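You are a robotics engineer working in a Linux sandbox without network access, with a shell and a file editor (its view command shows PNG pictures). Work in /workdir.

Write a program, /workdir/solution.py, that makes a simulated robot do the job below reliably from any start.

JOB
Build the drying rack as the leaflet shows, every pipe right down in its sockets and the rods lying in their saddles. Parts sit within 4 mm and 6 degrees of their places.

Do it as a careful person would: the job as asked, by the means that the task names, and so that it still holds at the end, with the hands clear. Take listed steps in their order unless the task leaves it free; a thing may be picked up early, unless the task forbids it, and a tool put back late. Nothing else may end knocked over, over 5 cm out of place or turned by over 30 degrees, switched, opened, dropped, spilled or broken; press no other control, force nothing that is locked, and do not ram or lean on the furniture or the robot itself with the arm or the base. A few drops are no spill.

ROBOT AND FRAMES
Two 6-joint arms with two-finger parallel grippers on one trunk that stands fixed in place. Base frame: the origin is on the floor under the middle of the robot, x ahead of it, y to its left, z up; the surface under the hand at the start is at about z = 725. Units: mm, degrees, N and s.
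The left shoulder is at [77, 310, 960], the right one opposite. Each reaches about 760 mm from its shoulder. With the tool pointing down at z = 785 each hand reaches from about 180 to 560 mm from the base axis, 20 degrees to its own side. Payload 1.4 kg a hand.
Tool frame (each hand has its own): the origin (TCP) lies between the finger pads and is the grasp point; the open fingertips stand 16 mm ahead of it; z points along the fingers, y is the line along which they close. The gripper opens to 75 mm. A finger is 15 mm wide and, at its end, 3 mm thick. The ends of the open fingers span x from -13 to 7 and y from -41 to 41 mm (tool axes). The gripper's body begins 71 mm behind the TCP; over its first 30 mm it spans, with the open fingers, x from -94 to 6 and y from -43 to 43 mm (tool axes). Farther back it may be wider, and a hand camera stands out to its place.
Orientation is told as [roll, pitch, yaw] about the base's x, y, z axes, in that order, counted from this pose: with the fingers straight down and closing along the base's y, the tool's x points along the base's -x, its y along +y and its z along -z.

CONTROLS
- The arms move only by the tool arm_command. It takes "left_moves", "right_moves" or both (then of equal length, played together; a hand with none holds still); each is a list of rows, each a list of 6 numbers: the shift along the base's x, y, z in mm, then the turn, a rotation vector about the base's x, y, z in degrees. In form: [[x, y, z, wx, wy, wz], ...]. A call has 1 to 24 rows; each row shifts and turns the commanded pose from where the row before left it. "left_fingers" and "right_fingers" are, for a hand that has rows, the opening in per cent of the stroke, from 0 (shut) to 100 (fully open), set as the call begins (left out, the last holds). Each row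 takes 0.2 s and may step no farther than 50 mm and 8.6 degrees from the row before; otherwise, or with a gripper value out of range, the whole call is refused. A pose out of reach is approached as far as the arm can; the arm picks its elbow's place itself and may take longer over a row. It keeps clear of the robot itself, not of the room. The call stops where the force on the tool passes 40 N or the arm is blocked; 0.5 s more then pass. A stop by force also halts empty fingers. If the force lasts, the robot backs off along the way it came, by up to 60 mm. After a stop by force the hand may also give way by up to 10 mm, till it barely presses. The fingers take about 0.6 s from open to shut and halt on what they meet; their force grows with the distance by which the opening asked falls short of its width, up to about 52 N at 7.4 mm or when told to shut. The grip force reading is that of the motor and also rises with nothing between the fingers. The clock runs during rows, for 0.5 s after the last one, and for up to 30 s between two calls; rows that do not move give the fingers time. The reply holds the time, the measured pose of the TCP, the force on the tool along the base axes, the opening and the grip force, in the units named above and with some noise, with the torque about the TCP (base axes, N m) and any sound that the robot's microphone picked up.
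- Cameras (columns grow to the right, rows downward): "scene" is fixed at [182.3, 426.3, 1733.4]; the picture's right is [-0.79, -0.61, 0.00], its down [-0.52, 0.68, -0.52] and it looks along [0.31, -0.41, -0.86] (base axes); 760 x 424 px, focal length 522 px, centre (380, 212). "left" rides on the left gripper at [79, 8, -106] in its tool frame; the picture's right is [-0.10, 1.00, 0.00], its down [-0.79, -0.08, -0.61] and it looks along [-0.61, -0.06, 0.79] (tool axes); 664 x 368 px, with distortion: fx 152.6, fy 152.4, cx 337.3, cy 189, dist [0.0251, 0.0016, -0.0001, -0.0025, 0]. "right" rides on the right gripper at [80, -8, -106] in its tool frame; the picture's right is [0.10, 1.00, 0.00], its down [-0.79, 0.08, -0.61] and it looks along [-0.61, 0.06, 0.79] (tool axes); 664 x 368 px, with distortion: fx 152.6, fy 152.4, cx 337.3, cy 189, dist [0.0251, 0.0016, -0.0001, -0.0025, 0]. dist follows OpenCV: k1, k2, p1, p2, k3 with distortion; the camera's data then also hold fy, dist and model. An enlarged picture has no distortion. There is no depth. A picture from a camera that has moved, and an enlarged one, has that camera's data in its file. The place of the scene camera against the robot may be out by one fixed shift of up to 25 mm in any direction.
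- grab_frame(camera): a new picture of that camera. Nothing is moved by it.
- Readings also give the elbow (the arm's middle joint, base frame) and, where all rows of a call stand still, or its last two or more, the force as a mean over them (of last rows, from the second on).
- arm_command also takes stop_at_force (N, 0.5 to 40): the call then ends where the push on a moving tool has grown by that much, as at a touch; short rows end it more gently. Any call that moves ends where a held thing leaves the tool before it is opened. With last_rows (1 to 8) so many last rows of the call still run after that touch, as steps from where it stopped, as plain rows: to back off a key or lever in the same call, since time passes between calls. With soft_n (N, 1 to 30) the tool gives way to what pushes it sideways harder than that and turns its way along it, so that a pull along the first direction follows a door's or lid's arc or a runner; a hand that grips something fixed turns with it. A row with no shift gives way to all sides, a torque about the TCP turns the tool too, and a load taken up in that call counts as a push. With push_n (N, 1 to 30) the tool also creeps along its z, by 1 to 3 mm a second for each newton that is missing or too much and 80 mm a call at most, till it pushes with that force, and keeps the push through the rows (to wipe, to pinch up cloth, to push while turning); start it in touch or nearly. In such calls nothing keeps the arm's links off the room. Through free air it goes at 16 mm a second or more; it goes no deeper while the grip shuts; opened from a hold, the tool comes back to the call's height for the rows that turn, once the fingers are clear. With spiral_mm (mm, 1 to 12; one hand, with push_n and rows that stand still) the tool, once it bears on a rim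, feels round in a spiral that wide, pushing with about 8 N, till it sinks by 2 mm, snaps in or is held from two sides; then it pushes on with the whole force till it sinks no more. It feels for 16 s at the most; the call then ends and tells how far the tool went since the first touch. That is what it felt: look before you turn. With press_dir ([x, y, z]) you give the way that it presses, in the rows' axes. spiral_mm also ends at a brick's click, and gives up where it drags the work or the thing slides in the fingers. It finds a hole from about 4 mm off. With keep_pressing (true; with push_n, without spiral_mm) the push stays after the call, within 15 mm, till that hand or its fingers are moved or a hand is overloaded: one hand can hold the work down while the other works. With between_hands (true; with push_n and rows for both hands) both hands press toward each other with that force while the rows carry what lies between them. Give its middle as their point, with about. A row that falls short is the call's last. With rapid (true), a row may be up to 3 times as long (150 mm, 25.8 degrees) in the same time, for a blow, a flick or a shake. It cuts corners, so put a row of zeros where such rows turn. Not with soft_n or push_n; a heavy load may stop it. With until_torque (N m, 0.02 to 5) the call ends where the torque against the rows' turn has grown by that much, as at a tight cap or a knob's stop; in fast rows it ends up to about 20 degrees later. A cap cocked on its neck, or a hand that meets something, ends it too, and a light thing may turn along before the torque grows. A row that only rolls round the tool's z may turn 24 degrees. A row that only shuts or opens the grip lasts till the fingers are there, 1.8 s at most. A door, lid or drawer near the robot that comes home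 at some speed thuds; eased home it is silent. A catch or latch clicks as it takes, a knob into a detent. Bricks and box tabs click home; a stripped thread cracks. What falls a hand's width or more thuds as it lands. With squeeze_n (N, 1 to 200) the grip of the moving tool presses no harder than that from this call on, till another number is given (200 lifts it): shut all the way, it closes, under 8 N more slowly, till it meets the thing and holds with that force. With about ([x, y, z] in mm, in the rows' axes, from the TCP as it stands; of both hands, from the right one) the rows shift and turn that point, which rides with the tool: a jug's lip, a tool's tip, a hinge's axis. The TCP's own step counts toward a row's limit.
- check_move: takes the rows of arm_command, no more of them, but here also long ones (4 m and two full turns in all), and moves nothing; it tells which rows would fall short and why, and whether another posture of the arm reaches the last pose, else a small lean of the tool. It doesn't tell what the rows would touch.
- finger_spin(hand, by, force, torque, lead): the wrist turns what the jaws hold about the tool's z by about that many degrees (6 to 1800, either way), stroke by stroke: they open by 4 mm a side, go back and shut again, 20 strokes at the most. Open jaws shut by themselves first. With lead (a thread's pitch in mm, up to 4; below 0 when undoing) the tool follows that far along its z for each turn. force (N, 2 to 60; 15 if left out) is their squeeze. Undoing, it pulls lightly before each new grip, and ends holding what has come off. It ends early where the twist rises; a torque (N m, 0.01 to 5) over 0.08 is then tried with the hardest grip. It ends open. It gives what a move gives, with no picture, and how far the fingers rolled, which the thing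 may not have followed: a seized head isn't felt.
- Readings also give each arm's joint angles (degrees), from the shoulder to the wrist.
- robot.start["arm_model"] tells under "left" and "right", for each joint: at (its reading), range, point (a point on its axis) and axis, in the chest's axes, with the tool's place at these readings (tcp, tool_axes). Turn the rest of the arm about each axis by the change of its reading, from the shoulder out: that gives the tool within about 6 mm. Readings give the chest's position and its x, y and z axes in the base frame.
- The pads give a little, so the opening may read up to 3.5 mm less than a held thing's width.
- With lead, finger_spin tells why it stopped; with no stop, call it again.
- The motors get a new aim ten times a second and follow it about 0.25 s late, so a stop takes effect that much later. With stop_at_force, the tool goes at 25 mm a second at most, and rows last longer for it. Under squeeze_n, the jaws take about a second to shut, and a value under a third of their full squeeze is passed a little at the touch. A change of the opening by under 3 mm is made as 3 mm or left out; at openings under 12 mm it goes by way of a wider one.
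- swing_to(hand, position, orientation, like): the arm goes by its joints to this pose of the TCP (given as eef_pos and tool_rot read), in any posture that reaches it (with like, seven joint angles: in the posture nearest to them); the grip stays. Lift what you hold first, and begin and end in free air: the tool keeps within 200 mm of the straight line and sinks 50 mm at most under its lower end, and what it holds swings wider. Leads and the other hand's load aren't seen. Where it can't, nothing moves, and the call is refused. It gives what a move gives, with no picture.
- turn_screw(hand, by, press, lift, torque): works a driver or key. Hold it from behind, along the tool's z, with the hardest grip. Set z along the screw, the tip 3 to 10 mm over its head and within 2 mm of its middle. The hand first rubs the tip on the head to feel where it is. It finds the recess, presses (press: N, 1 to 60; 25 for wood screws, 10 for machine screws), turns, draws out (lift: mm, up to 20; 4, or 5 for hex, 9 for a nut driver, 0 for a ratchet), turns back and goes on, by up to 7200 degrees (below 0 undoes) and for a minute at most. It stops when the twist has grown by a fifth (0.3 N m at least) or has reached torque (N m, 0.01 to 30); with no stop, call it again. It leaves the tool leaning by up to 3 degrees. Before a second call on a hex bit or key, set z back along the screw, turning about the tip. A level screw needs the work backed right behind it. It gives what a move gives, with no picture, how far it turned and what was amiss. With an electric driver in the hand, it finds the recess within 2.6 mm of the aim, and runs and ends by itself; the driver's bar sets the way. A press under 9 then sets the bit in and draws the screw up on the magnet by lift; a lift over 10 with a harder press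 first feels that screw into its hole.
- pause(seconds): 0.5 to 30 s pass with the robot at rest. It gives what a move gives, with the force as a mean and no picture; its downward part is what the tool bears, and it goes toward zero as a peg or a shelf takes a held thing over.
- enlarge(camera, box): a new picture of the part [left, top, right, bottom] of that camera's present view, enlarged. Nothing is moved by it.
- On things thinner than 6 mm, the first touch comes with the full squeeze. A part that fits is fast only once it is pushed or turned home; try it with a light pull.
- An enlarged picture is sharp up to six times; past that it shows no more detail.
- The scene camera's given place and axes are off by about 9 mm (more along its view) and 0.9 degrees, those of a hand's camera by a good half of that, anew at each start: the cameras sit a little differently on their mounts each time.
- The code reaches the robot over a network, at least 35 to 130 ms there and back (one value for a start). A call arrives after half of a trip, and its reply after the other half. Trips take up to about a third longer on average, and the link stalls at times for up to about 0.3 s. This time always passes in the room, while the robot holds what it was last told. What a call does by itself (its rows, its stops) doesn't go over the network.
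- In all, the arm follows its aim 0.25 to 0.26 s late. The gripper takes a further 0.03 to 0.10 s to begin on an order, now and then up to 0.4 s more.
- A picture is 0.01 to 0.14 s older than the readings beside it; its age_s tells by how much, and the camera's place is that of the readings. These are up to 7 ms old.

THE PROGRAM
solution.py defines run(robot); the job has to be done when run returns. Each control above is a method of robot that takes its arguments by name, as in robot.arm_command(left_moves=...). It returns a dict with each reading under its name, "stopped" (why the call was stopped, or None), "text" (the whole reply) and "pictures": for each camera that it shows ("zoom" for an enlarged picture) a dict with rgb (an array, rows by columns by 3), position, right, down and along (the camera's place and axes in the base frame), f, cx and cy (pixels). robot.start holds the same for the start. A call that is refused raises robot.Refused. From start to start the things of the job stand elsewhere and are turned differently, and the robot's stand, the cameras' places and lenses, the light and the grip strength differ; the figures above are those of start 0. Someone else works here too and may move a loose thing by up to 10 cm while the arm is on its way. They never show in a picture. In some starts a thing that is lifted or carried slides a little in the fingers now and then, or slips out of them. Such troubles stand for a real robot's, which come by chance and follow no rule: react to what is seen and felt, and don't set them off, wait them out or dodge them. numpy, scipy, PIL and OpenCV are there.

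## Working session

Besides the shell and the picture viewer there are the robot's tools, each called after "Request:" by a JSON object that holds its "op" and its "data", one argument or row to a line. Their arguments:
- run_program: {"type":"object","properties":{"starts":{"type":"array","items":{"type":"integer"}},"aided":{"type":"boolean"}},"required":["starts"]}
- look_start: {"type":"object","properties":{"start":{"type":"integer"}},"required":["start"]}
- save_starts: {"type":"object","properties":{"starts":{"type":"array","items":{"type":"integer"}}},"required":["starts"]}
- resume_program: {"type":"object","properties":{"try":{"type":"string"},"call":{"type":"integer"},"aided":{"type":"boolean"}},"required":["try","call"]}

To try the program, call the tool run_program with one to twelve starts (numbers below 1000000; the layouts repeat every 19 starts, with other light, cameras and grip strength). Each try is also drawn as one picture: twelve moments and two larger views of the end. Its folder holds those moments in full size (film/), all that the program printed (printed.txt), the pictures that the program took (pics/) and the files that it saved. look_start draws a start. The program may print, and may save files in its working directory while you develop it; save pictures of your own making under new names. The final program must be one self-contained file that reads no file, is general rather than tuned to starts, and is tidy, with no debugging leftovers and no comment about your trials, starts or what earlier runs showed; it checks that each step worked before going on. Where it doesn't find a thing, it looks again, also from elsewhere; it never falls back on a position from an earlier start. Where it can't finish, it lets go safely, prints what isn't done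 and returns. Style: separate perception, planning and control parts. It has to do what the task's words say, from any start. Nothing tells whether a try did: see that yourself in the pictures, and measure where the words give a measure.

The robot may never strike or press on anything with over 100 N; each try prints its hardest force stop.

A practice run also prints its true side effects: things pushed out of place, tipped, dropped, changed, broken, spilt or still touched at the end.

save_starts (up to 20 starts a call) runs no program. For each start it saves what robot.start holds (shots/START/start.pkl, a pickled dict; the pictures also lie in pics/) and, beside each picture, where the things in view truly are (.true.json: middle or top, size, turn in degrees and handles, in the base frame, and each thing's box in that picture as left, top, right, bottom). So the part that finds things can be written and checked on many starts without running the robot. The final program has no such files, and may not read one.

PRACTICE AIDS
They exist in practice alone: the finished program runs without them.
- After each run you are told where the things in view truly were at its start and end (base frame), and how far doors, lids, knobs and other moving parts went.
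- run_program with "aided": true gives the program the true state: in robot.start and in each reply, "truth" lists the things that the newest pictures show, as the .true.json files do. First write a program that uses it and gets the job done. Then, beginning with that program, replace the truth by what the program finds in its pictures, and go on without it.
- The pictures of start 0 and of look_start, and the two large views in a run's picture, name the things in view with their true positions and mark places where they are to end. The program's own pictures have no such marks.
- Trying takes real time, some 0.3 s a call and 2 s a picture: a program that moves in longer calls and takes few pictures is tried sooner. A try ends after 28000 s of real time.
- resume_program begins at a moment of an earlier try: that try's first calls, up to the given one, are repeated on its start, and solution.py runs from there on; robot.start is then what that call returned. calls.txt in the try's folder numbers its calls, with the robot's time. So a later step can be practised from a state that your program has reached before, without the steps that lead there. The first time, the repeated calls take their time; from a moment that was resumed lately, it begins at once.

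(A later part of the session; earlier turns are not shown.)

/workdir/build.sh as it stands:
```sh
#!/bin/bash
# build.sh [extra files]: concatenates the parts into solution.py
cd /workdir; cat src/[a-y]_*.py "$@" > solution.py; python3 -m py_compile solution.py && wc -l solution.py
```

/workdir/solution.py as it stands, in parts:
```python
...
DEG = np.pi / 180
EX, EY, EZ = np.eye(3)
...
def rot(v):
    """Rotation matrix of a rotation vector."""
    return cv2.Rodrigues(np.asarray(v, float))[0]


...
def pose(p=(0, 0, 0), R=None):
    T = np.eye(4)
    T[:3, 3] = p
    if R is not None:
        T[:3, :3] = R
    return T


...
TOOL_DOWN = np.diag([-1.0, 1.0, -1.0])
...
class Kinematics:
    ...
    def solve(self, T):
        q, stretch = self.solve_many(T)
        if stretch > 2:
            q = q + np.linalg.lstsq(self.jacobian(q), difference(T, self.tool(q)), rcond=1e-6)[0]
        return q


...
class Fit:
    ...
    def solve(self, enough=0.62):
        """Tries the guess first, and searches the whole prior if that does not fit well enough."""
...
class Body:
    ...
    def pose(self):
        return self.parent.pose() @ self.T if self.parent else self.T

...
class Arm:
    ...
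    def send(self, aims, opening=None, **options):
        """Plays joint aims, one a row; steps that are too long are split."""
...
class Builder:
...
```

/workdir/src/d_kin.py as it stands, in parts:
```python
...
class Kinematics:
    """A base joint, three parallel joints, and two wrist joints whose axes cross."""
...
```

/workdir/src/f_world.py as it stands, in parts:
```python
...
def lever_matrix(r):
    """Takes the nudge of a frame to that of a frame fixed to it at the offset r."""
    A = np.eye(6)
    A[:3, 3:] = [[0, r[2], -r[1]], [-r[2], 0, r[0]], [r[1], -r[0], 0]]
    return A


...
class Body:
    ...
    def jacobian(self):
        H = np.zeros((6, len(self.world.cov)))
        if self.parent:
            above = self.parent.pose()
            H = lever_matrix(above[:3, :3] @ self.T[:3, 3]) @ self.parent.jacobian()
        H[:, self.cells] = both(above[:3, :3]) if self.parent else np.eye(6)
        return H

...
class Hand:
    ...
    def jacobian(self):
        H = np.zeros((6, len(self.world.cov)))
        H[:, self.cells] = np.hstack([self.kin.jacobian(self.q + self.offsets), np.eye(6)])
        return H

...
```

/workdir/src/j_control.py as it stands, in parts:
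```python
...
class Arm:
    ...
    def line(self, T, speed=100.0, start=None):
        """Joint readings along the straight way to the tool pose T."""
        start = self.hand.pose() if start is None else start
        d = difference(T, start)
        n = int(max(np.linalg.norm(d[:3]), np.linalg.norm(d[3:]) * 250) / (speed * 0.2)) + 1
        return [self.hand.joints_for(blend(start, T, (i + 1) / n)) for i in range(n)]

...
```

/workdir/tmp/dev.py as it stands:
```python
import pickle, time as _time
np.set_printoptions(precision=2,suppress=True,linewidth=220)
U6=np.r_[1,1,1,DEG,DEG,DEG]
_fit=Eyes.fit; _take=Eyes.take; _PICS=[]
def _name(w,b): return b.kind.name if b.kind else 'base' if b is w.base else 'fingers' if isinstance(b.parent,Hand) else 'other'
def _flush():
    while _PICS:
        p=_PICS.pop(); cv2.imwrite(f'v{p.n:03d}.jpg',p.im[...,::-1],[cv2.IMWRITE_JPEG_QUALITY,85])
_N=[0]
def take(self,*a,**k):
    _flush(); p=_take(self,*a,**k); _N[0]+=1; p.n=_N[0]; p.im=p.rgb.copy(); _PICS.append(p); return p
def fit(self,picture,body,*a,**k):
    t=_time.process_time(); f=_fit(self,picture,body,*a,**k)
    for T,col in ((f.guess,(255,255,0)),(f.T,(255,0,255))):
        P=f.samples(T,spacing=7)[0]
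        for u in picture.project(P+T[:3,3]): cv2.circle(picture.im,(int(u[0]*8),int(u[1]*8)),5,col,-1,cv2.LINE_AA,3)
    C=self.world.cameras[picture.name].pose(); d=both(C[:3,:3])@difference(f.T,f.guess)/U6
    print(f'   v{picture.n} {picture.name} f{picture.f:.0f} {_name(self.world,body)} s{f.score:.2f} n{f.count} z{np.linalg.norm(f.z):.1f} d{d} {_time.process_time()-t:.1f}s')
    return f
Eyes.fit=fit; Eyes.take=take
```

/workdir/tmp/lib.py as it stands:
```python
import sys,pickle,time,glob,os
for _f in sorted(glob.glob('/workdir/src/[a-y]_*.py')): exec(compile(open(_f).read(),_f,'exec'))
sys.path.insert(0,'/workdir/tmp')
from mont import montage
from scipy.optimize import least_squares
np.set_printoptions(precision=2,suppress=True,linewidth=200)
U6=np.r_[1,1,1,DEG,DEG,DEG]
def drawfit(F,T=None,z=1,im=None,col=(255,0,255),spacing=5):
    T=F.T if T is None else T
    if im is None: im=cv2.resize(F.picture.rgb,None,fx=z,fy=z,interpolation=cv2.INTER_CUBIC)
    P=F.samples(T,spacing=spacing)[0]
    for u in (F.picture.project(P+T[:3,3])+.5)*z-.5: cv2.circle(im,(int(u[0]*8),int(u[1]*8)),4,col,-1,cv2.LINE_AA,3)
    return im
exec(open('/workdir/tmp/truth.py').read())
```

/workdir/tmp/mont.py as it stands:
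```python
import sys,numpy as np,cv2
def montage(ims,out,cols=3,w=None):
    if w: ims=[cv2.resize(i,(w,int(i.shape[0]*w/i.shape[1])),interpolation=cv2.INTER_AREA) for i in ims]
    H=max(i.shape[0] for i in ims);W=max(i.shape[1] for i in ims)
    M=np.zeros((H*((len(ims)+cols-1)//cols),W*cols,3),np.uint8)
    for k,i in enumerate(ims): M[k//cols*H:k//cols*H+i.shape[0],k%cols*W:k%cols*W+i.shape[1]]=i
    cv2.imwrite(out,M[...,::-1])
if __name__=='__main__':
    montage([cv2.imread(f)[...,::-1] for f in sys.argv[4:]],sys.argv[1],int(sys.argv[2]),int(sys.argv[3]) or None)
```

```bash
cd /workdir; grep -v '^\(left_\|right_\|chest\|time_s\|left joints\|4.2\)' runs/006_start9/printed.txt | cut -c1-170 | head -120
```

```text
dict_keys(['stopped', 'text', '2.48 times; it has an f, cx and cy of its own', 'truth', 'pictures']) (370, 664, 3) 2.48 times; it has an f, cx and cy of its own
[[  -0.1    -0.79   -0.61   79.33]
 [   1.     -0.08   -0.06    7.88]
 [   0.     -0.61    0.79 -105.34]
 [   0.      0.      0.      1.  ]] [[  -0.1    -0.79   -0.61   79.24]
 [   1.     -0.08   -0.06    7.78]
 [   0.     -0.61    0.79 -105.34]
 [   0.      0.      0.      1.  ]]
   v1 scene f1751 base s0.85 n494 z1.6 d[24.48 -2.45 25.45  0.18 -0.9  -0.09] 0.4s
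   v2 left f485 fingers s0.84 n180 z1.1 d[ 1.2  -0.11 -1.8  -0.05  0.31  0.18] 0.0s
   v3 left f313 base s0.81 n272 z0.7 d[-3.25 -6.4  -3.11 -1.18  0.84  0.84] 0.1s
   v4 left f502 fingers s0.67 n180 z1.2 d[ 0.01  0.28 -0.21  0.02 -0.19 -0.15] 0.0s
   v5 left f283 base s0.80 n249 z1.1 d[ 1.53 -1.03  0.72 -0.35 -0.15  0.05] 0.0s
   v6 left f502 fingers s0.69 n180 z0.8 d[ 0.19  0.18 -0.04  0.02 -0.08 -0.08] 0.1s
   v7 left f353 base s0.69 n337 z2.6 d[-0.87 -2.08  1.6  -0.4   0.27 -0.04] 0.1s
offsets [ 0.41 -0.11 -0.09  0.27  1.25 -1.22] [ 0.3  -1.78 -2.21 -0.44 -0.09 -0.  ]
PLAN 1.340000000000001 lean 40.000000000000014 [19.82  0.   28.19  1.  ]
   v8 left f416 long pipe s0.67 n159 z1.9 d[-0.7   2.16  0.68  0.21  0.49 -0.09] 0.0s
   v9 left f406 long pipe s0.48 n174 z1.9 d[-0.76  1.   -0.13  0.1   0.1  -0.01] 0.2s
   v10 left f399 long pipe s0.33 n180 z0.8 d[-0.04  0.47 -0.04  0.03  0.05  0.  ] 0.2s
   v11 left f396 long pipe s0.53 n147 z2.7 d[-0.09  1.12 -2.39  1.67 -0.12 -0.04] 0.2s
picked F[-0.1  0.2 -1.1] dq[-0.14 -1.61 -1.    0.76 -0.04 -0.12] w19.7 [20.93  0.51 30.74]
   v12 left f211 base s0.79 n94 z1.4 d[-0.4  -1.44  0.67 -0.11  0.13  0.26] 0.0s
   v12 left f211 long pipe s0.67 n78 z0.7 d[ 0.29 -0.38 -0.19 -0.03  0.01  0.  ] 0.0s
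err [-3.28 -0.88 45.2   0.35 -0.05]
err [-0.78 -0.22 25.39  0.23 -0.25]
   v13 left f268 base s0.79 n107 z1.3 d[-0.01 -0.73  0.43 -0.01  0.    0.  ] 0.1s
   v13 left f268 long pipe s0.67 n98 z0.6 d[ 0.24 -0.33 -0.15  0.02  0.04  0.  ] 0.0s
   v14 scene f3454 base s0.76 n89 z0.4 d[-0.5  -0.13  1.85 -0.04  0.01  0.  ] 0.1s
   v14 scene f3454 long pipe s0.00 n0 z0.0 d[0. 0. 0. 0. 0. 0.] 0.0s
err [-1.8   0.14 24.6   0.22 -0.24]
settled [ 0.11 -1.33 25.15 -0.02  0.05] F[-2.5  1.8 -0.2] dq[-0.05  1.42 -1.2   0.88 -0.53  0.67] w19.7
settled [-0.25  0.87 24.06 -0.02 -0.13] F[-2.9  1.2 -1.3] dq[-0.26  1.29 -1.09 -0.89 -0.64 -0.93] w19.7
settled [-0.39 -1.18 22.24  0.15  0.16] F[ 0.2  0.4 -0.3] dq[ 0.03  1.17 -0.05  0.64 -0.47 -0.71] w19.7
   v15 left f271 base s0.82 n104 z0.6 d[-0.12  0.23  0.15  0.01 -0.01 -0.02] 0.0s
   v15 left f271 long pipe s0.67 n99 z0.8 d[ 0.16 -0.33 -0.1  -0.02  0.04  0.  ] 0.0s
err [-0.84 -0.98 21.86  0.14  0.15]
21 err [ 1.04 -0.05 14.29 -0.12 -0.15] F[-1.5  0.5 -0.1] dq[-0.03  1.12 -0.68  0.86  0.59  0.68] w19.7
19 err [ 0.57  0.63 16.89 -0.12 -0.14] F[-1.   0.7 -1.5] dq[-0.26 -0.19 -1.56  1.6  -0.46 -0.71] w19.7
17 err [ 1.02  0.35 18.3  -0.12 -0.15] F[-1.   0.  -1.2] dq[-0.02 -0.03 -1.1   1.04  0.53  0.6 ] w19.7
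14 err [ 0.24  0.74  9.83 -0.21 -0.2 ] F[ 0.9 -0.6 -0.1] dq[-0.23  1.31 -0.51  0.59 -0.54 -0.88] w19.7
10 err [ 2.11 -0.95  9.73 -0.16 -0.26] F[-2.2  1.4 -0.1] dq[ 0.17  1.48 -1.8   1.63  0.1  -0.69] w19.7
6 err [ 0.49  2.11  6.14 -0.08 -0.21] F[-0.6  0.5  0. ] dq[-0.24  0.98 -0.74 -0.78  0.44  0.59] w19.7
2 err [ 2.79  0.29  2.36 -0.29 -0.24] F[1.6 0.2 1.6] dq[-0.1  -0.16  0.73 -0.44 -0.44 -0.82] w19.7
-2 err [ 0.79  1.89  1.18 -0.3  -0.43] F[-1.4  1.3  6.8] dq[-0.23  1.61  0.52 -0.52  0.61 -0.79] w19.7
-6 err [ 3.83 -0.57  0.98 -0.47 -0.35] F[-1.7  1.6  5.2] dq[ 0.13  1.86  0.87 -1.06 -0.39 -0.1 ] w19.7
-10 err [ 1.43  1.89  0.79 -0.42 -0.41] F[-0.2  1.2  6.3] dq[-0.23  2.02  1.45 -1.78  0.74 -0.8 ] w19.7
idth: 75.0
   v16 left f295 base s0.82 n115 z1.7 d[ 0.77  0.7  -0.57  0.01  0.01  0.07] 0.0s
   v16 left f295 long pipe s0.57 n79 z0.9 d[-0.01 -0.21 -0.06  0.04  0.07  0.  ] 0.1s
err [ 0.68  1.09  0.91 -0.31 -0.37]
relaxed [ 2.9   0.15  2.81 -0.46 -0.41] F[-0.3  0.2  2.3] dq[-0.13 -0.07  0.09 -0.17  0.15 -0.04] w19.7
   v17 left f211 base s0.73 n77 z2.7 d[-0.13 -1.62  1.59 -0.21  0.03  0.05] 0.1s
   v17 left f211 long pipe s0.78 n71 z0.7 d[ 0.94  0.72 -1.   -0.04  0.15  0.  ] 0.0s
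final [ 2.01  1.14  1.63 -0.41 -0.27]
[('drying rack base', [483.0, 98.0, 745.0], 0), ('long pipe', [583.0, -7.0, 802.0], 0), ('long pipe', [482.0, 332.0, 794.0], 0), ('long pipe', [540.0, 390.0, 794.0], 0), 
PLAN 0.06 lean 0.0 [-3.   0.  26.5  1. ]
   v18 left f766 long pipe s0.77 n226 z2.1 d[-1.    2.18  0.06  0.57  0.07  0.1 ] 0.0s
   v19 left f622 long pipe s0.62 n226 z3.1 d[-0.02  1.91 -0.31  0.21  0.01  0.04] 0.3s
   v20 left f555 long pipe s0.49 n226 z0.5 d[-0.03  0.01 -0.15 -0.07  0.04  0.  ] 0.2s
   v21 left f560 long pipe s0.59 n143 z1.8 d[ 0.62 -0.2   1.21 -0.64 -0.26 -0.01] 0.2s
picked F[ 0.4 -0.1 -1.2] dq[ 0.11 -1.52 -1.44  1.07 -0.   -0.04] w19.9 [-3.99 -0.21 24.45]
   v22 left f339 base s0.83 n149 z1.1 d[-0.36  1.47 -0.1   0.15 -0.06 -0.1 ] 0.1s
   v22 left f339 long pipe s0.62 n90 z0.3 d[ 0.05  0.05  0.11  0.01  0.02 -0.  ] 0.0s
err [ 0.01 -1.54 41.06 -0.22  0.63]
err [ 0.23 -1.95 20.97 -0.1   0.34]
   v23 left f505 base s0.74 n201 z1.2 d[-0.57  0.02 -0.64  0.16 -0.05 -0.12] 0.1s
   v23 left f505 long pipe s0.62 n138 z0.4 d[ 0.06  0.03  0.1  -0.05  0.01 -0.  ] 0.0s
   v24 scene f3454 base s0.86 n65 z0.6 d[-0.43 -0.29  1.89  0.   -0.    0.02] 0.0s
   v24 scene f3454 long pipe s0.00 n0 z0.0 d[0. 0. 0. 0. 0. 0.] 0.0s
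err [-0.08 -1.06 21.47 -0.3   0.36]
settled [ 0.76  0.66 22.26 -0.33 -0.11] F[ 0.3  0.8 -1.1] dq[ 0.38 -1.46 -1.31 -0.33  0.77  0.49] w19.7
settled [-0.08 -0.31 22.36 -0.04  0.11] F[-2.8  1.6 -1. ] dq[ 0.39  1.14 -1.11  0.72  0.75 -0.55] w19.7
settled [-1.08  0.83 23.66  0.18 -0.18] F[ 0.9  0.7 -0.8] dq[ 0.41 -1.42 -0.23  0.03  0.48  0.56] w19.7
   v25 left f506 base s0.76 n204 z1.2 d[-0.15 -0.36 -0.03  0.14  0.05 -0.03] 0.1s
   v25 left f506 long pipe s0.63 n138 z0.7 d[ 0.03 -0.02  0.11 -0.1   0.05 -0.  ] 0.0s
err [-1.5   1.55 23.77  0.06 -0.18]
err [-0.82  2.32 19.71  0.46 -0.51] F[ 1.1 -1.   7.7] dq[ 0.25  1.37  1.32 -1.26 -0.56  0.12] w19.7
5 err [-1.29  1.99 19.71  0.46 -0.51] F[0.  0.5 4.7] dq[ 0.16  1.68  0.4   0.16 -1.21  0.04] w19.7
10 err [-0.96  1.46 18.9   0.4  -0.39] F[ 0.5 -0.3  8.4] dq[ 0.12  3.11  1.57  0.08 -2.37  0.01] w19.7
15 err [-0.53  0.86 17.6   0.31 -0.36] F[ 1.1  0.  15.1] dq[ 0.1   4.93  2.05  0.43 -3.62  0.  ] w19.7
20 err [-0.11  0.09 16.5   0.38 -0.17] F[-0.3 -0.8 18.9] dq[ 0.05  6.28  3.55 -0.04 -4.93 -0.03] w19.7
25 err [-0.17 -0.94 15.4   0.48  0.12] F[-2.5  0.3 23.9] dq[ 0.1   7.92  4.46 -0.27 -6.16  0.11] w19.7
30 err [-1.63 -4.78  9.31  0.84  1.15] F[-1.2 -0.1 27.7] dq[ 0.15  8.9   5.42 -0.72 -7.34  0.03] w19.7
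5.0
   v26 left f515 base s0.23 n189 z3.3 d[ 0.12  2.4   0.52 -0.03 -0.06  0.06] 0.2s
   v26 left f515 long pipe s0.44 n106 z2.6 d[ 0.3   0.05  0.33 -0.01 -0.26 -0.  ] 0.1s
err [-1.63 -3.99  9.68  0.78  1.01]
relaxed [-1.43  2.04 20.1   0.59 -0.2 ] F[-2.1  0.7 -0.5] dq[ 0.23  0.59  0.77 -0.53 -0.24  0.04] w19.7
   v27 left f351 base s0.79 n163 z2.5 d[-0.92  2.03 -1.1   0.28  0.08  0.09] 0.1s
   v27 left f351 long pipe s0.45 n120 z1.1 d[-2.12 -0.    0.71  0.06  0.15  0.01] 0.2s
final [-0.96 -0.2  20.93  0.44 -0.05]
[('drying rack base', [483.0, 98.0, 745.0], 0), ('long pipe', [583.0, -7.0, 802.0], 0), ('long pipe', [541.0, 230.0, 802.0], 0), ('long pipe', [540.0, 390.0, 794.0], 0), 
PLAN 0.07310002904058796 lean 0.0 [-3.   0.  26.5  1. ]
   v28 left f783 long pipe s0.87 n226 z1.0 d[ 0.27 -0.43  0.05  0.16  0.24 -0.03] 0.1s
   v29 left f626 long pipe s0.64 n226 z1.1 d[ 0.15 -0.7  -0.15  0.08  0.07 -0.01] 0.1s
   v30 left f561 long pipe s0.57 n226 z0.7 d[-0.05  0.29 -0.04  0.1   0.02  0.  ] 0.2s
   v31 left f565 long pipe s0.79 n143 z1.1 d[-0.1   0.69  0.92  0.11 -0.23  0.01] 0.0s
picked F[-0.7 -0.2 -1. ] dq[ 0.27 -1.73 -1.36  1.06  0.11  0.02] w20.2 [-3.57  0.04 24.85]
   v32 left f213 base s0.74 n126 z0.8 d[-0.55  0.63 -0.24 -0.06 -0.    0.13] 0.1s
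   v32 left f213 long pipe s0.53 n60 z0.4 d[ 0.12  0.09  0.2   0.02 -0.02 -0.  ] 0.2s
err [-0.31 -2.6  43.3   0.06  0.65]
err [-3.98 -4.79 21.41  0.82  0.53]
   v33 left f493 base s0.76 n113 z2.4 d[-0.24 -1.44  0.99 -0.15 -0.08 -0.17] 0.1s
   v33 left f493 long pipe s0.50 n136 z0.8 d[ 0.18  0.12  0.33 -0.04  0.13  0.  ] 0.2s
   v34 scene f3488 base s0.00 n0 z0.0 d[0. 0. 0. 0. 0. 0.] 0.0s
   v34 scene f3488 long pipe s0.00 n0 z0.0 d[0. 0. 0. 0. 0. 0.] 0.0s
err [-4.84 -3.17 21.45  0.81  0.6 ]
settled [ 0.54 -0.49 22.01 -0.07 -0.05] F[ 0.  -0.1 -0.5] dq[ 0.04 -0.11 -1.19 -0.07  0.57  0.54] w20.2
settled [-0.68 -0.98 20.01  0.05  0.14] F[ 0.2 -1.   0.5] dq[-0.12  1.19 -1.82  1.    0.19  0.03] w20.2
settled [-0.69 -1.58 19.91  0.19  0.11] F[-0.4  1.2  0. ] dq[ 0.    1.2  -1.94  1.08  0.56  0.59] w20.2
   v35 left f497 base s0.84 n113 z2.0 d[-0.27 -0.7   0.79 -0.08 -0.04 -0.18] 0.1s
   v35 left f497 long pipe s0.50 n116 z0.6 d[ 0.17  0.13  0.19 -0.04  0.05  0.  ] 0.2s
err [-0.8  -0.31 19.71  0.16  0.09]
the left tool went since the first touch: [0.6, 0.4, -0.1]
err [-0.01  0.77 -0.27  0.03 -0.54] F[-3.5  1.3  8. ] dq[-0.11  0.68 -5.65  5.82  0.07 -0.03] w19.9
the left tool went since the first touch: [0.6, 0.4, -0.1]
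   v36 left f529 base s0.83 n125 z1.2 d[ 0.21 -0.47 -0.53 -0.05 -0.03 -0.1 ] 0.1s
   v36 left f529 long pipe s0.35 n96 z2.0 d[-0.17 -0.07 -0.63  0.02  0.16  0.  ] 0.2s
err [-0.31  1.64  0.12  0.   -0.6 ]
```

```bash
cd /workdir
cat > tmp/exp2.py <<'EOF'
LOG=[]
def run(robot):
    B=Builder(robot);w=B.world
    def rec(a,tag):
        r=a.reply;LOG.append(dict(tag=tag,side=a.side,t=r['time_s'],aim=a.aim.copy(),q=a.hand.q.copy(),qr=np.array(r[a.side+'_joint angles'])[a.kin.used]))
    for side,p,pitch in (('left',(420,250,960),0),('left',(640,200,980),45),('right',(500,-250,960),20)):
        a=B.arms[side];T=pose(p,rot(EZ*np.arctan2(p[1]-a.kin.points[0][1],p[0]-60))@rot(-EY*pitch*DEG)@TOOL_DOWN)
        rec(a,'pre')
        yaw=np.degrees(np.arctan2(p[1]-a.kin.points[0][1],p[0]-60))
        a.take(robot.swing_to(hand=side,position=list(map(float,p)),orientation=[0,-pitch,float(yaw)]))
        a.command=T;a.aim=a.kin.solve(T);q0=a.aim.copy();rec(a,'swing')
        sc=np.array([.3,1,1,1,.5,.7])*np.array([1,1,-1,1,1,1])*DEG
        def to(x,tag,n=1):
            a.send([q0+sc*x]*n);rec(a,tag)
        to(-4,'big',3)
        for x in np.arange(-3.6,-1.9,.2): to(x,'up0')
        for x in np.arange(-1.8,0.5,.12): to(x,'up')
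        for i in range(4): a.take(robot.pause(seconds=1));rec(a,'pause')
        for x in np.arange(0.2,-4,-.24): to(x,'down')
        for i in range(3): a.take(robot.pause(seconds=1));rec(a,'pause')
        for x in (-.5,-4,0,-4,3,-1,3.2,3.5,4,5,7):
            to(x,'jump');to(x,'wait');to(x,'wait')
        # ramps
        for x0,x1,n in ((7,3,10),(3,7,10),(7,0,5),(0,7,5)):
            a.send([q0+sc*x for x in np.linspace(x0,x1,n+1)[1:]]);rec(a,'ramp');to(x1,'wait');to(x1,'wait')
    pickle.dump(LOG,open('log.pkl','wb'))
EOF
./build.sh tmp/truth.py tmp/dev.py tmp/exp2.py
```

```text
1333 solution.py
```

Request:
{"op": "run_program", "data": {
  "starts": [9,13],
  "aided": true
}}

```text
start 9: the program ran to its end; ended at 277 s after 303 calls; force stops 0; side effects: none; picture: runs/007_start9/film.png
truly, at the start (base frame, mm): drying rack base middle [483.0, 98.0, 745.0], turned -80.0 degrees; long pipe middle [480.0, 388.0, 794.0], turned -88.0 degrees; long pipe middle [482.0, 332.0, 794.0], turned -88.0 degrees; long pipe middle [540.0, 390.0, 794.0], turned -88.0 degrees; long pipe middle [542.0, 334.0, 794.0], turned -88.0 degrees; tee rail middle [258.0, 374.0, 750.0], turned 9.0 degrees; drying rod middle [480.0, -102.0, 748.0], turned 0.0 degrees; tee rail middle [472.0, 465.0, 750.0], turned 83.0 degrees; drying rod middle [480.0, -142.0, 748.0], turned 0.0 degrees; short pipe middle [360.0, 383.0, 779.0], turned -88.0 degrees; short pipe middle [362.0, 327.0, 779.0], turned -88.0 degrees; short pipe middle [420.0, 386.0, 779.0], turned -88.0 degrees; short pipe middle [422.0, 330.0, 779.0], turned -88.0 degrees; elbow rail middle [471.0, -312.0, 750.0], turned 63.0 degrees; drying rod middle [480.0, -182.0, 748.0], turned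 0.0 degrees; elbow rail middle [485.0, -433.0, 750.0], turned -75.0 degrees
truly, at the end (base frame, mm): drying rack base middle [483.0, 98.0, 745.0], turned -80.0 degrees; long pipe middle [480.0, 388.0, 794.0], turned -88.0 degrees; long pipe middle [482.0, 332.0, 794.0], turned -88.0 degrees; long pipe middle [540.0, 390.0, 794.0], turned -88.0 degrees; long pipe middle [542.0, 334.0, 794.0], turned -88.0 degrees; tee rail middle [258.0, 374.0, 750.0], turned 9.0 degrees; drying rod middle [480.0, -102.0, 748.0], turned 0.0 degrees; tee rail middle [472.0, 465.0, 750.0], turned 83.0 degrees; drying rod middle [480.0, -142.0, 748.0], turned 0.0 degrees; short pipe middle [360.0, 383.0, 779.0], turned -88.0 degrees; short pipe middle [362.0, 327.0, 779.0], turned -88.0 degrees; short pipe middle [420.0, 386.0, 779.0], turned -88.0 degrees; short pipe middle [422.0, 330.0, 779.0], turned -88.0 degrees; elbow rail middle [471.0, -312.0, 750.0], turned 63.0 degrees; drying rod middle [480.0, -182.0, 748.0], turned 0.0 degrees; elbow rail middle [485.0, -433.0, 750.0], turned -75.0 degrees

start 13: the program ran to its end; ended at 289 s after 303 calls; force stops 0; side effects: none; picture: runs/007_start13/film.png
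truly, at the start (base frame, mm): drying rack base middle [450.0, 127.0, 745.0], turned 4.0 degrees; long pipe middle [491.0, 364.0, 794.0], turned -90.0 degrees; long pipe middle [491.0, 308.0, 794.0], turned -90.0 degrees; long pipe middle [551.0, 363.0, 794.0], turned -90.0 degrees; long pipe middle [551.0, 307.0, 794.0], turned -90.0 degrees; tee rail middle [480.0, 440.0, 750.0], turned 81.0 degrees; drying rod middle [504.0, -100.0, 748.0], turned 8.0 degrees; tee rail middle [504.0, 546.0, 750.0], turned 92.0 degrees; drying rod middle [510.0, -140.0, 748.0], turned 8.0 degrees; short pipe middle [371.0, 364.0, 779.0], turned -90.0 degrees; short pipe middle [371.0, 308.0, 779.0], turned -90.0 degrees; short pipe middle [431.0, 364.0, 779.0], turned -90.0 degrees; short pipe middle [431.0, 308.0, 779.0], turned -90.0 degrees; elbow rail middle [437.0, -422.0, 750.0], turned 93.0 degrees; drying rod middle [515.0, -179.0, 748.0], turned 8.0 degrees; elbow rail middle [477.0, -368.0, 750.0], turned -93.0 degrees
truly, at the end (base frame, mm): drying rack base middle [450.0, 127.0, 745.0], turned 4.0 degrees; long pipe middle [491.0, 364.0, 794.0], turned -90.0 degrees; long pipe middle [491.0, 308.0, 794.0], turned -90.0 degrees; long pipe middle [551.0, 363.0, 794.0], turned -90.0 degrees; long pipe middle [551.0, 307.0, 794.0], turned -90.0 degrees; tee rail middle [480.0, 440.0, 750.0], turned 81.0 degrees; drying rod middle [504.0, -100.0, 748.0], turned 8.0 degrees; tee rail middle [504.0, 546.0, 750.0], turned 92.0 degrees; drying rod middle [510.0, -140.0, 748.0], turned 8.0 degrees; short pipe middle [371.0, 364.0, 779.0], turned -90.0 degrees; short pipe middle [371.0, 308.0, 779.0], turned -90.0 degrees; short pipe middle [431.0, 364.0, 779.0], turned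 -90.0 degrees; short pipe middle [431.0, 308.0, 779.0], turned -90.0 degrees; elbow rail middle [437.0, -422.0, 750.0], turned 93.0 degrees; drying rod middle [515.0, -179.0, 748.0], turned 8.0 degrees; elbow rail middle [477.0, -368.0, 750.0], turned -93.0 degrees
```

```bash
cd /workdir/tmp; cat > plot.py <<'EOF'
import numpy as np,cv2
def panel(series,W=440,H=300,title=''):
    im=np.full((H,W,3),255,np.uint8)
    X=np.concatenate([s[0] for s in series]);Y=np.concatenate([s[1] for s in series])
    x0,x1,y0,y1=X.min(),X.max()+1e-9,Y.min(),Y.max()+1e-9
    f=lambda x,y:(int(40+(x-x0)/(x1-x0)*(W-50)),int(H-20-(y-y0)/(y1-y0)*(H-40)))
    st=10**np.floor(np.log10((y1-y0)/2)); st*= 1 if (y1-y0)/st<10 else 2
    for y in np.arange(np.ceil(y0/st)*st,y1,st):
        cv2.line(im,f(x0,y),f(x1,y),(220,220,220));cv2.putText(im,f'{y:.3g}' if abs(y)>1e-9 else '0',(0,f(x0,y)[1]+3),0,.35,(0,0,0))
    for (x,y,*c),col in zip(series,[(255,0,0),(0,0,255),(0,150,0),(200,120,0),(160,0,160),(0,160,160)]*5):
        P=[f(a,b) for a,b in zip(x,y)]
        if not c:
            for a,b in zip(P,P[1:]): cv2.line(im,a,b,col,1,cv2.LINE_AA)
        for a in P: cv2.circle(im,a,2,col,-1)
    cv2.putText(im,f'{title} x {x0:.3g}..{x1:.3g}',(45,12),0,.4,(0,0,0))
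    return im
EOF
cat > t4.py <<'EOF'
from lib import *
from plot import panel
L=pickle.load(open('/workdir/runs/007_start9/log.pkl','rb'))
idx=[i for i,l in enumerate(L) if l['tag']=='swing']+[len(L)+1]
ims=[]
for j in (0,1,2,3):
  for a,b in zip(idx,idx[1:]):
    S=L[a:b-1];q0=S[0]['aim']
    A=np.array([l['aim']-q0 for l in S])/DEG;Q=np.array([l['q']-q0 for l in S])/DEG;t=np.arange(len(S))
    ims.append(panel([(t,A[:,j]),(t,Q[:,j]),(t,(A-Q)[:,j])],title=f'j{j+1}',W=520,H=330))
montage(ims,'a.png',3)
EOF
python3 t4.py
```

```text
(no output)
```

View /workdir/tmp/a.png

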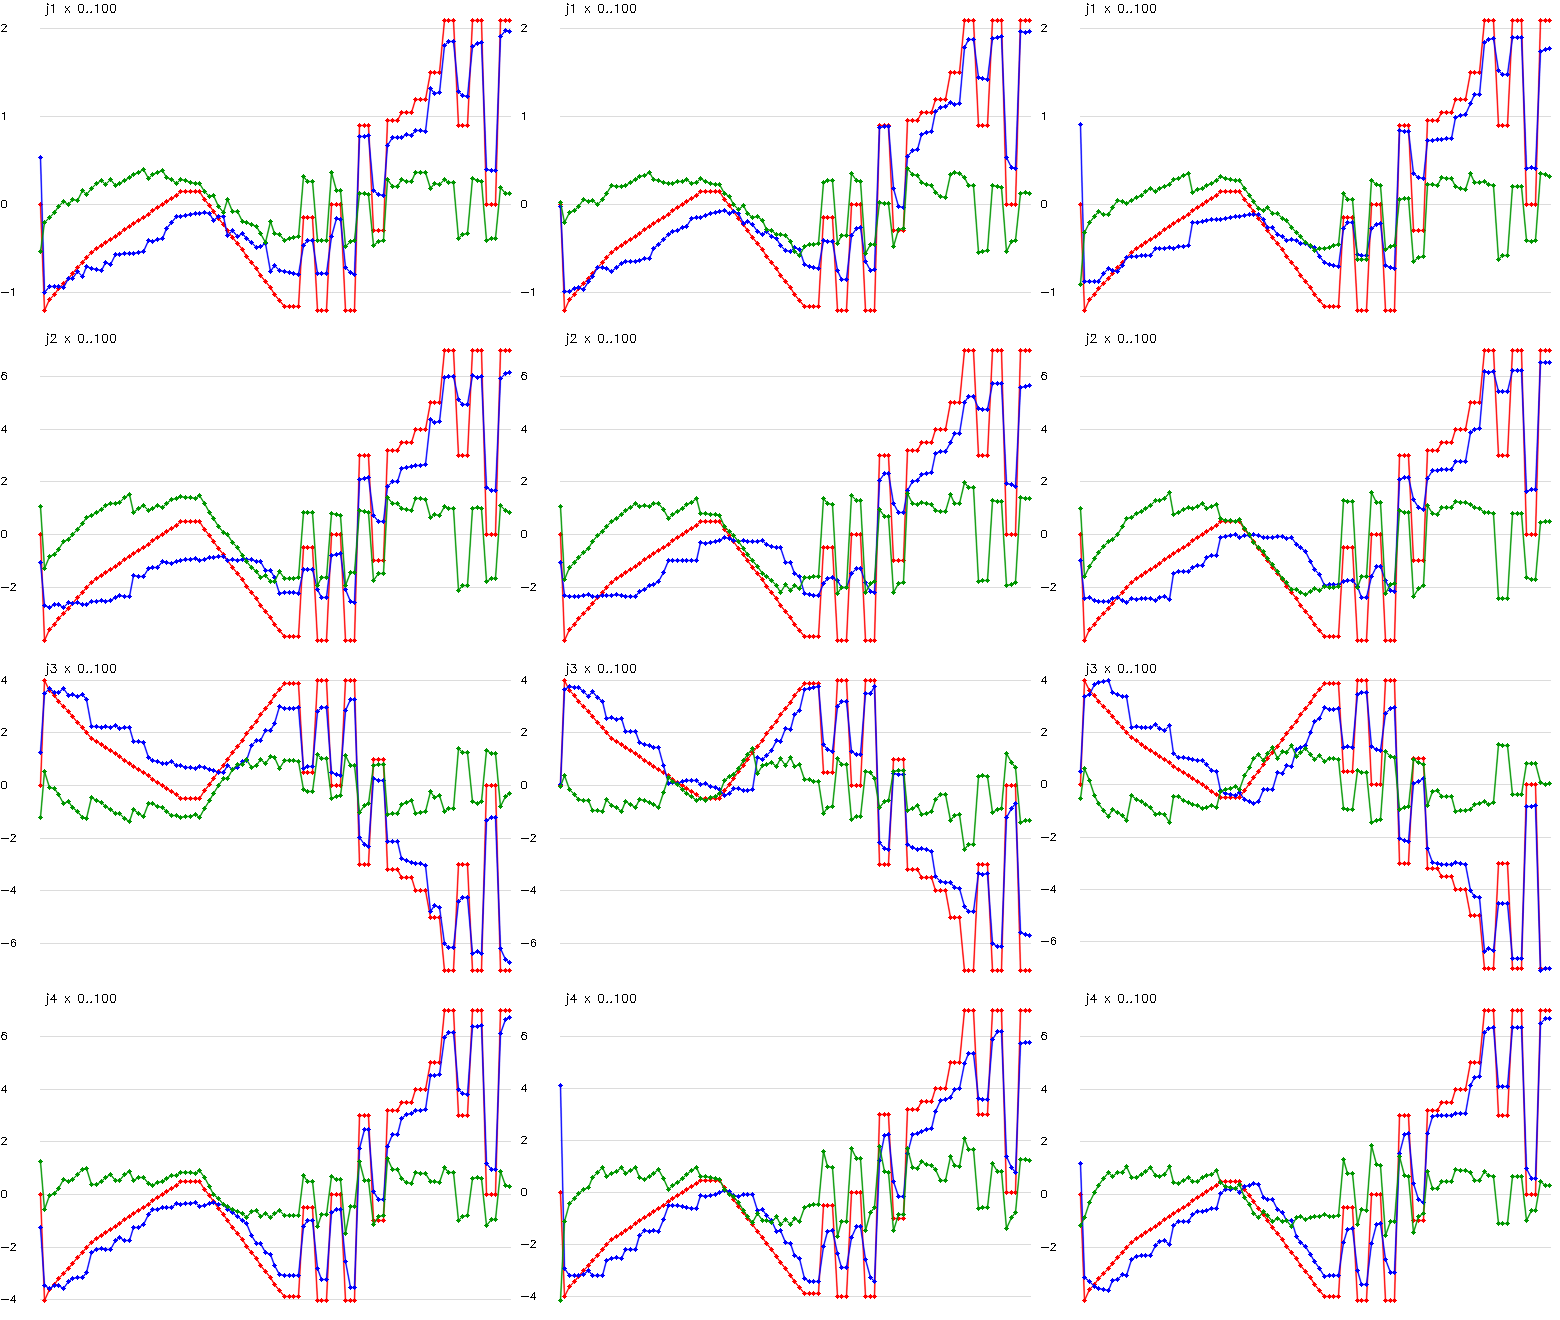

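```bash
cd /workdir/tmp; python3 - <<'EOF'
from lib import *
L=pickle.load(open('/workdir/runs/007_start9/log.pkl','rb'))
q0=L[1]['aim']
for l in L[2:42]: print(l['tag'],round(l['t'],1),(l['aim']-q0)/DEG,(l['q']-q0)/DEG,l['qr']-q0/DEG)
EOF
cd /workdir; cat > tmp/exp3.py <<'EOF'
LOG=[]
def run(robot):
    B=Builder(robot);w=B.world;rng=np.random.default_rng(1)
    def rec(a,tag,**k):
        r=a.reply;LOG.append(dict(tag=tag,side=a.side,t=r['time_s'],aim=a.aim.copy(),q=a.hand.q.copy(),qr=np.array(r[a.side+'_joint angles'])[a.kin.used],**k))
    side,p,pitch=('left',(540,220,960),25)
    a=B.arms[side];yaw=np.arctan2(p[1]-a.kin.points[0][1],p[0]-60);T=pose(p,rot(EZ*yaw)@rot(-EY*pitch*DEG)@TOOL_DOWN)
    a.take(robot.swing_to(hand=side,position=list(map(float,p)),orientation=[0,-pitch,float(yaw/DEG)]))
    a.command=T;a.aim=a.kin.solve(T);q0=a.aim.copy();rec(a,'swing')
    band=np.array([.4,1.6,1.2,1.0,.6,.8])*DEG;mid=np.array([-.08,-.3,0,0,0,0])*DEG
    for rep in range(70):
        amp=rng.uniform(.7,2.4,6)*np.where(a.hand.q>q0+rng.normal(size=6)*DEG,-1,1)
        c=a.hand.q+mid;before=a.hand.q.copy()
        a.send([c]*2+[c+amp*band]+[c]*2);rec(a,'pulse',amp=amp*band,before=before)
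    for tag,amps in (('d1',[2,-2,1.7,-1.7,1.4,-1.4,1.1,-1.1,.8,-.8,.4,0]),('d2',[1.6,1.6,-1.4,-1.4,1.2,1.2,-1.05,-1.05,.9,.9,-.75,-.75,.6,.6,-.45,-.45,0]),('d3',[2.6,-2.5,2.4,-2.3,2.2,-2.1,2,-1.9,1.8,-1.7,1.6,-1.5,1.4,-1.3,1.2,-1.1,1,-.9,.8,-.7,.5,-.3,0])):
        for rep in range(14):
            c=q0+rng.normal(size=6)*band*.4;before=a.hand.q.copy()
            a.send([c+x*band for x in amps]);rec(a,tag,before=before)
    pickle.dump(LOG,open('log.pkl','wb'))
EOF
./build.sh tmp/truth.py tmp/dev.py tmp/exp3.py
```

```text
big 2.6 [-1.2 -4.   4.  -4.  -2.  -2.8] [-1.   -2.7   3.48 -3.43 -1.5  -2.11] [-0.98 -2.62  3.28 -3.36 -1.4  -2.1 ]
up0 3.4 [-1.08 -3.6   3.6  -3.6  -1.8  -2.52] [-0.93 -2.75  3.68 -3.57 -1.4  -2.14] [-0.98 -2.62  3.38 -3.46 -1.4  -2.1 ]
up0 4.2 [-1.02 -3.4   3.4  -3.4  -1.7  -2.38] [-0.93 -2.65  3.53 -3.44 -1.4  -2.14] [-0.88 -2.52  3.38 -3.36 -1.4  -2.1 ]
up0 5.0 [-0.96 -3.2   3.2  -3.2  -1.6  -2.24] [-0.94 -2.65  3.53 -3.44 -1.39 -2.05] [-0.88 -2.52  3.38 -3.46 -1.4  -2.1 ]
up0 5.8 [-0.9 -3.   3.  -3.  -1.5 -2.1] [-0.94 -2.75  3.68 -3.58 -1.4  -2.05] [-0.88 -2.52  3.38 -3.46 -1.4  -2.1 ]
up0 6.6 [-0.84 -2.8   2.8  -2.8  -1.4  -1.96] [-0.84 -2.6   3.42 -3.28 -1.39 -2.05] [-0.78 -2.52  3.38 -3.36 -1.4  -2.  ]
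up0 7.4 [-0.78 -2.6   2.6  -2.6  -1.3  -1.82] [-0.84 -2.62  3.45 -3.18 -1.39 -2.05] [-0.78 -2.52  3.38 -3.16 -1.4  -2.  ]
up0 8.1 [-0.72 -2.4   2.4  -2.4  -1.2  -1.68] [-0.76 -2.58  3.38 -3.16 -1.39 -2.07] [-0.78 -2.52  3.38 -3.26 -1.4  -2.  ]
up0 8.9 [-0.66 -2.2   2.2  -2.2  -1.1  -1.54] [-0.82 -2.64  3.43 -3.15 -1.38 -2.03] [-0.78 -2.52  3.38 -3.16 -1.4  -2.  ]
up0 9.7 [-0.6 -2.   2.  -2.  -1.  -1.4] [-0.71 -2.64  3.26 -2.97 -1.28 -1.92] [-0.68 -2.52  3.08 -2.86 -1.3  -1.9 ]
up 10.5 [-0.54 -1.8   1.8  -1.8  -0.9  -1.26] [-0.72 -2.53  2.25 -2.18 -1.28 -1.93] [-0.68 -2.52  2.18 -2.26 -1.3  -1.9 ]
up 11.3 [-0.5  -1.68  1.68 -1.68 -0.84 -1.18] [-0.74 -2.52  2.24 -2.07 -1.28 -1.95] [-0.68 -2.52  2.18 -2.16 -1.3  -1.9 ]
up 12.2 [-0.47 -1.56  1.56 -1.56 -0.78 -1.09] [-0.75 -2.5   2.2  -2.06 -1.28 -1.95] [-0.68 -2.42  2.18 -2.16 -1.3  -1.9 ]
up 13.0 [-0.43 -1.44  1.44 -1.44 -0.72 -1.01] [-0.66 -2.53  2.25 -2.08 -1.07 -1.76] [-0.58 -2.42  2.18 -2.06 -1.1  -1.7 ]
up 13.8 [-0.4  -1.32  1.32 -1.32 -0.66 -0.92] [-0.68 -2.51  2.21 -2.07 -1.07 -1.69] [-0.58 -2.42  2.18 -2.06 -1.   -1.6 ]
up 14.6 [-0.36 -1.2   1.2  -1.2  -0.6  -0.84] [-0.57 -2.39  2.26 -1.75 -0.95 -1.48] [-0.58 -2.22  2.08 -1.66 -1.   -1.4 ]
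up 15.5 [-0.32 -1.08  1.08 -1.08 -0.54 -0.76] [-0.57 -2.31  2.15 -1.62 -0.95 -1.48] [-0.58 -2.22  2.08 -1.66 -1.   -1.4 ]
up 16.3 [-0.29 -0.96  0.96 -0.96 -0.48 -0.67] [-0.56 -2.36  2.22 -1.73 -0.95 -1.47] [-0.58 -2.22  2.08 -1.66 -1.   -1.4 ]
up 17.1 [-0.25 -0.84  0.84 -0.84 -0.42 -0.59] [-0.56 -2.36  2.22 -1.73 -0.95 -1.47] [-0.58 -2.22  2.08 -1.66 -1.   -1.4 ]
up 17.9 [-0.22 -0.72  0.72 -0.72 -0.36 -0.5 ] [-0.55 -1.57  1.65 -1.26 -0.93 -1.36] [-0.58 -1.42  1.48 -1.26 -0.9  -1.3 ]
up 18.7 [-0.18 -0.6   0.6  -0.6  -0.3  -0.42] [-0.55 -1.59  1.66 -1.25 -0.93 -1.26] [-0.48 -1.42  1.48 -1.26 -0.9  -1.3 ]
up 19.5 [-0.14 -0.48  0.48 -0.48 -0.24 -0.34] [-0.54 -1.58  1.64 -1.14 -0.92 -1.25] [-0.48 -1.42  1.48 -1.06 -0.9  -1.3 ]
up 20.3 [-0.11 -0.36  0.36 -0.36 -0.18 -0.25] [-0.41 -1.28  1.06 -0.77 -0.72 -1.02] [-0.38 -1.22  0.98 -0.76 -0.8  -1.  ]
up 21.1 [-0.07 -0.24  0.24 -0.24 -0.12 -0.17] [-0.42 -1.24  0.93 -0.58 -0.72 -1.03] [-0.38 -1.22  0.78 -0.56 -0.7  -1.  ]
up 21.9 [-0.04 -0.12  0.12 -0.12 -0.06 -0.08] [-0.4  -1.24  0.93 -0.57 -0.72 -1.01] [-0.38 -1.12  0.78 -0.56 -0.7  -1.  ]
up 22.7 [ 0.  0.  0.  0.  0. -0.] [-0.39 -1.03  0.85 -0.51 -0.51 -0.9 ] [-0.38 -1.02  0.78 -0.56 -0.5  -0.8 ]
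up 23.5 [ 0.04  0.12 -0.12  0.12  0.06  0.08] [-0.27 -1.06  0.85 -0.48 -0.41 -0.78] [-0.28 -0.92  0.78 -0.46 -0.4  -0.8 ]
up 24.2 [ 0.07  0.24 -0.24  0.24  0.12  0.17] [-0.21 -1.09  0.89 -0.5  -0.21 -0.52] [-0.18 -0.92  0.78 -0.46 -0.2  -0.5 ]
up 25.0 [ 0.11  0.36 -0.36  0.36  0.18  0.25] [-0.13 -1.02  0.77 -0.35 -0.2  -0.44] [-0.08 -0.92  0.68 -0.46 -0.2  -0.4 ]
up 25.8 [ 0.14  0.48 -0.48  0.48  0.24  0.34] [-0.14 -0.97  0.74 -0.37 -0.2  -0.45] [-0.08 -0.92  0.68 -0.46 -0.2  -0.4 ]
pause 27.4 [ 0.14  0.48 -0.48  0.48  0.24  0.34] [-0.12 -0.94  0.7  -0.36 -0.2  -0.44] [-0.08 -0.92  0.68 -0.46 -0.2  -0.4 ]
pause 29.0 [ 0.14  0.48 -0.48  0.48  0.24  0.34] [-0.11 -0.94  0.69 -0.36 -0.2  -0.42] [-0.08 -0.92  0.68 -0.36 -0.2  -0.4 ]
pause 30.6 [ 0.14  0.48 -0.48  0.48  0.24  0.34] [-0.1  -0.91  0.62 -0.32 -0.2  -0.41] [-0.08 -0.82  0.58 -0.36 -0.2  -0.4 ]
pause 32.1 [ 0.14  0.48 -0.48  0.48  0.24  0.34] [-0.1  -0.99  0.73 -0.44 -0.21 -0.41] [-0.08 -0.82  0.58 -0.36 -0.2  -0.4 ]
down 32.9 [ 0.06  0.2  -0.2   0.2   0.1   0.14] [-0.09 -0.96  0.69 -0.43 -0.2  -0.4 ] [-0.08 -0.82  0.58 -0.36 -0.2  -0.4 ]
down 33.7 [-0.01 -0.04  0.04 -0.04 -0.02 -0.03] [-0.1  -0.88  0.61 -0.33 -0.2  -0.41] [-0.08 -0.82  0.58 -0.36 -0.2  -0.4 ]
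down 34.6 [-0.08 -0.28  0.28 -0.28 -0.14 -0.2 ] [-0.18 -0.87  0.57 -0.3  -0.2  -0.39] [-0.18 -0.82  0.58 -0.36 -0.2  -0.4 ]
down 35.4 [-0.16 -0.52  0.52 -0.52 -0.26 -0.36] [-0.14 -0.84  0.5  -0.37 -0.2  -0.35] [-0.18 -0.82  0.58 -0.46 -0.2  -0.4 ]
down 36.2 [-0.23 -0.76  0.76 -0.76 -0.38 -0.53] [-0.14 -0.84  0.5  -0.37 -0.2  -0.35] [-0.18 -0.82  0.58 -0.46 -0.2  -0.4 ]
down 37.0 [-0.3 -1.   1.  -1.  -0.5 -0.7] [-0.36 -0.99  0.74 -0.55 -0.31 -0.47] [-0.28 -0.82  0.58 -0.46 -0.3  -0.4 ]
1326 solution.py
```

Request:
{"op": "run_program", "data": {
  "starts": [9],
  "aided": true
}}

```text
start 9: the program ran to its end; ended at 393 s after 127 calls; force stops 0; side effects: none; picture: runs/008_start9/film.png
truly, at the start (base frame, mm): drying rack base middle [483.0, 98.0, 745.0], turned -80.0 degrees; long pipe middle [480.0, 388.0, 794.0], turned -88.0 degrees; long pipe middle [482.0, 332.0, 794.0], turned -88.0 degrees; long pipe middle [540.0, 390.0, 794.0], turned -88.0 degrees; long pipe middle [542.0, 334.0, 794.0], turned -88.0 degrees; tee rail middle [258.0, 374.0, 750.0], turned 9.0 degrees; drying rod middle [480.0, -102.0, 748.0], turned 0.0 degrees; tee rail middle [472.0, 465.0, 750.0], turned 83.0 degrees; drying rod middle [480.0, -142.0, 748.0], turned 0.0 degrees; short pipe middle [360.0, 383.0, 779.0], turned -88.0 degrees; short pipe middle [362.0, 327.0, 779.0], turned -88.0 degrees; short pipe middle [420.0, 386.0, 779.0], turned -88.0 degrees; short pipe middle [422.0, 330.0, 779.0], turned -88.0 degrees; elbow rail middle [471.0, -312.0, 750.0], turned 63.0 degrees; drying rod middle [480.0, -182.0, 748.0], turned 0.0 degrees; elbow rail middle [485.0, -433.0, 750.0], turned -75.0 degrees
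truly, at the end (base frame, mm): drying rack base middle [483.0, 98.0, 745.0], turned -80.0 degrees; long pipe middle [480.0, 388.0, 794.0], turned -88.0 degrees; long pipe middle [482.0, 332.0, 794.0], turned -88.0 degrees; long pipe middle [540.0, 390.0, 794.0], turned -88.0 degrees; long pipe middle [542.0, 334.0, 794.0], turned -88.0 degrees; tee rail middle [258.0, 374.0, 750.0], turned 9.0 degrees; drying rod middle [480.0, -102.0, 748.0], turned 0.0 degrees; tee rail middle [472.0, 465.0, 750.0], turned 83.0 degrees; drying rod middle [480.0, -142.0, 748.0], turned 0.0 degrees; short pipe middle [360.0, 383.0, 779.0], turned -88.0 degrees; short pipe middle [362.0, 327.0, 779.0], turned -88.0 degrees; short pipe middle [420.0, 386.0, 779.0], turned -88.0 degrees; short pipe middle [422.0, 330.0, 779.0], turned -88.0 degrees; elbow rail middle [471.0, -312.0, 750.0], turned 63.0 degrees; drying rod middle [480.0, -182.0, 748.0], turned 0.0 degrees; elbow rail middle [485.0, -433.0, 750.0], turned -75.0 degrees
```

```bash
cd /workdir/tmp; cat > t5.py <<'EOF'
from lib import *
from plot import panel
L=pickle.load(open('/workdir/runs/008_start9/log.pkl','rb'))
P=[(a,b) for a,b in zip(L,L[1:]) if b['tag']=='pulse']
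A=np.array([b['amp'] for a,b in P])/DEG;D=np.array([b['qr']-a['qr'] for a,b in P])
montage([panel([(A[:,j],D[:,j],1)],title=f'j{j+1}') for j in range(6)],'a.png',3)
st=pickle.load(open('/workdir/shots/9/start.pkl','rb'));K=Kinematics(st,'left')
for tag in ('d1','d2','d3'):
    S=[l for l in L if l['tag']==tag]
    E=np.array([l['q']-l['aim'] for l in S]);B=np.array([l['before']-l['aim'] for l in S]);J=K.jacobian(S[0]['aim'])
    J=lever_matrix(np.array([0,0,-80]))@J
    print(tag,'mean',E.mean(0)/DEG,'sd',E.std(0)/DEG,'before',B.std(0)/DEG,'cart',(E@J.T).std(0)/U6,(B@J.T).std(0)/U6, 'dt',np.diff([l['t'] for l in S]).mean())
EOF
python3 t5.py
```

```text
d1 mean [-0.04 -0.03  0.44 -0.19 -0.02 -0.11] sd [0.08 0.18 0.45 0.21 0.05 0.09] before [0.35 1.22 0.98 0.87 0.31 0.54] cart [1.51 0.81 2.42 0.08 0.35 0.09] [4.81 3.98 9.73 0.46 1.54 0.48] dt 4.730769230769231
d2 mean [-0.14 -0.26  0.78 -0.35 -0.02 -0.16] sd [0.05 0.2  0.33 0.16 0.07 0.12] before [0.26 0.76 0.71 0.59 0.37 0.42] cart [1.64 0.51 2.3  0.08 0.37 0.13] [5.8  3.45 7.85 0.48 1.42 0.47] dt 4.746153846153847
d3 mean [-0.11  0.06  0.51 -0.17 -0.08 -0.17] sd [0.05 0.15 0.37 0.26 0.06 0.11] before [0.31 0.9  0.6  0.67 0.38 0.53] cart [1.29 0.41 1.5  0.05 0.27 0.12] [5.18 2.85 7.7  0.31 1.31 0.55] dt 10.438461538461537
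```

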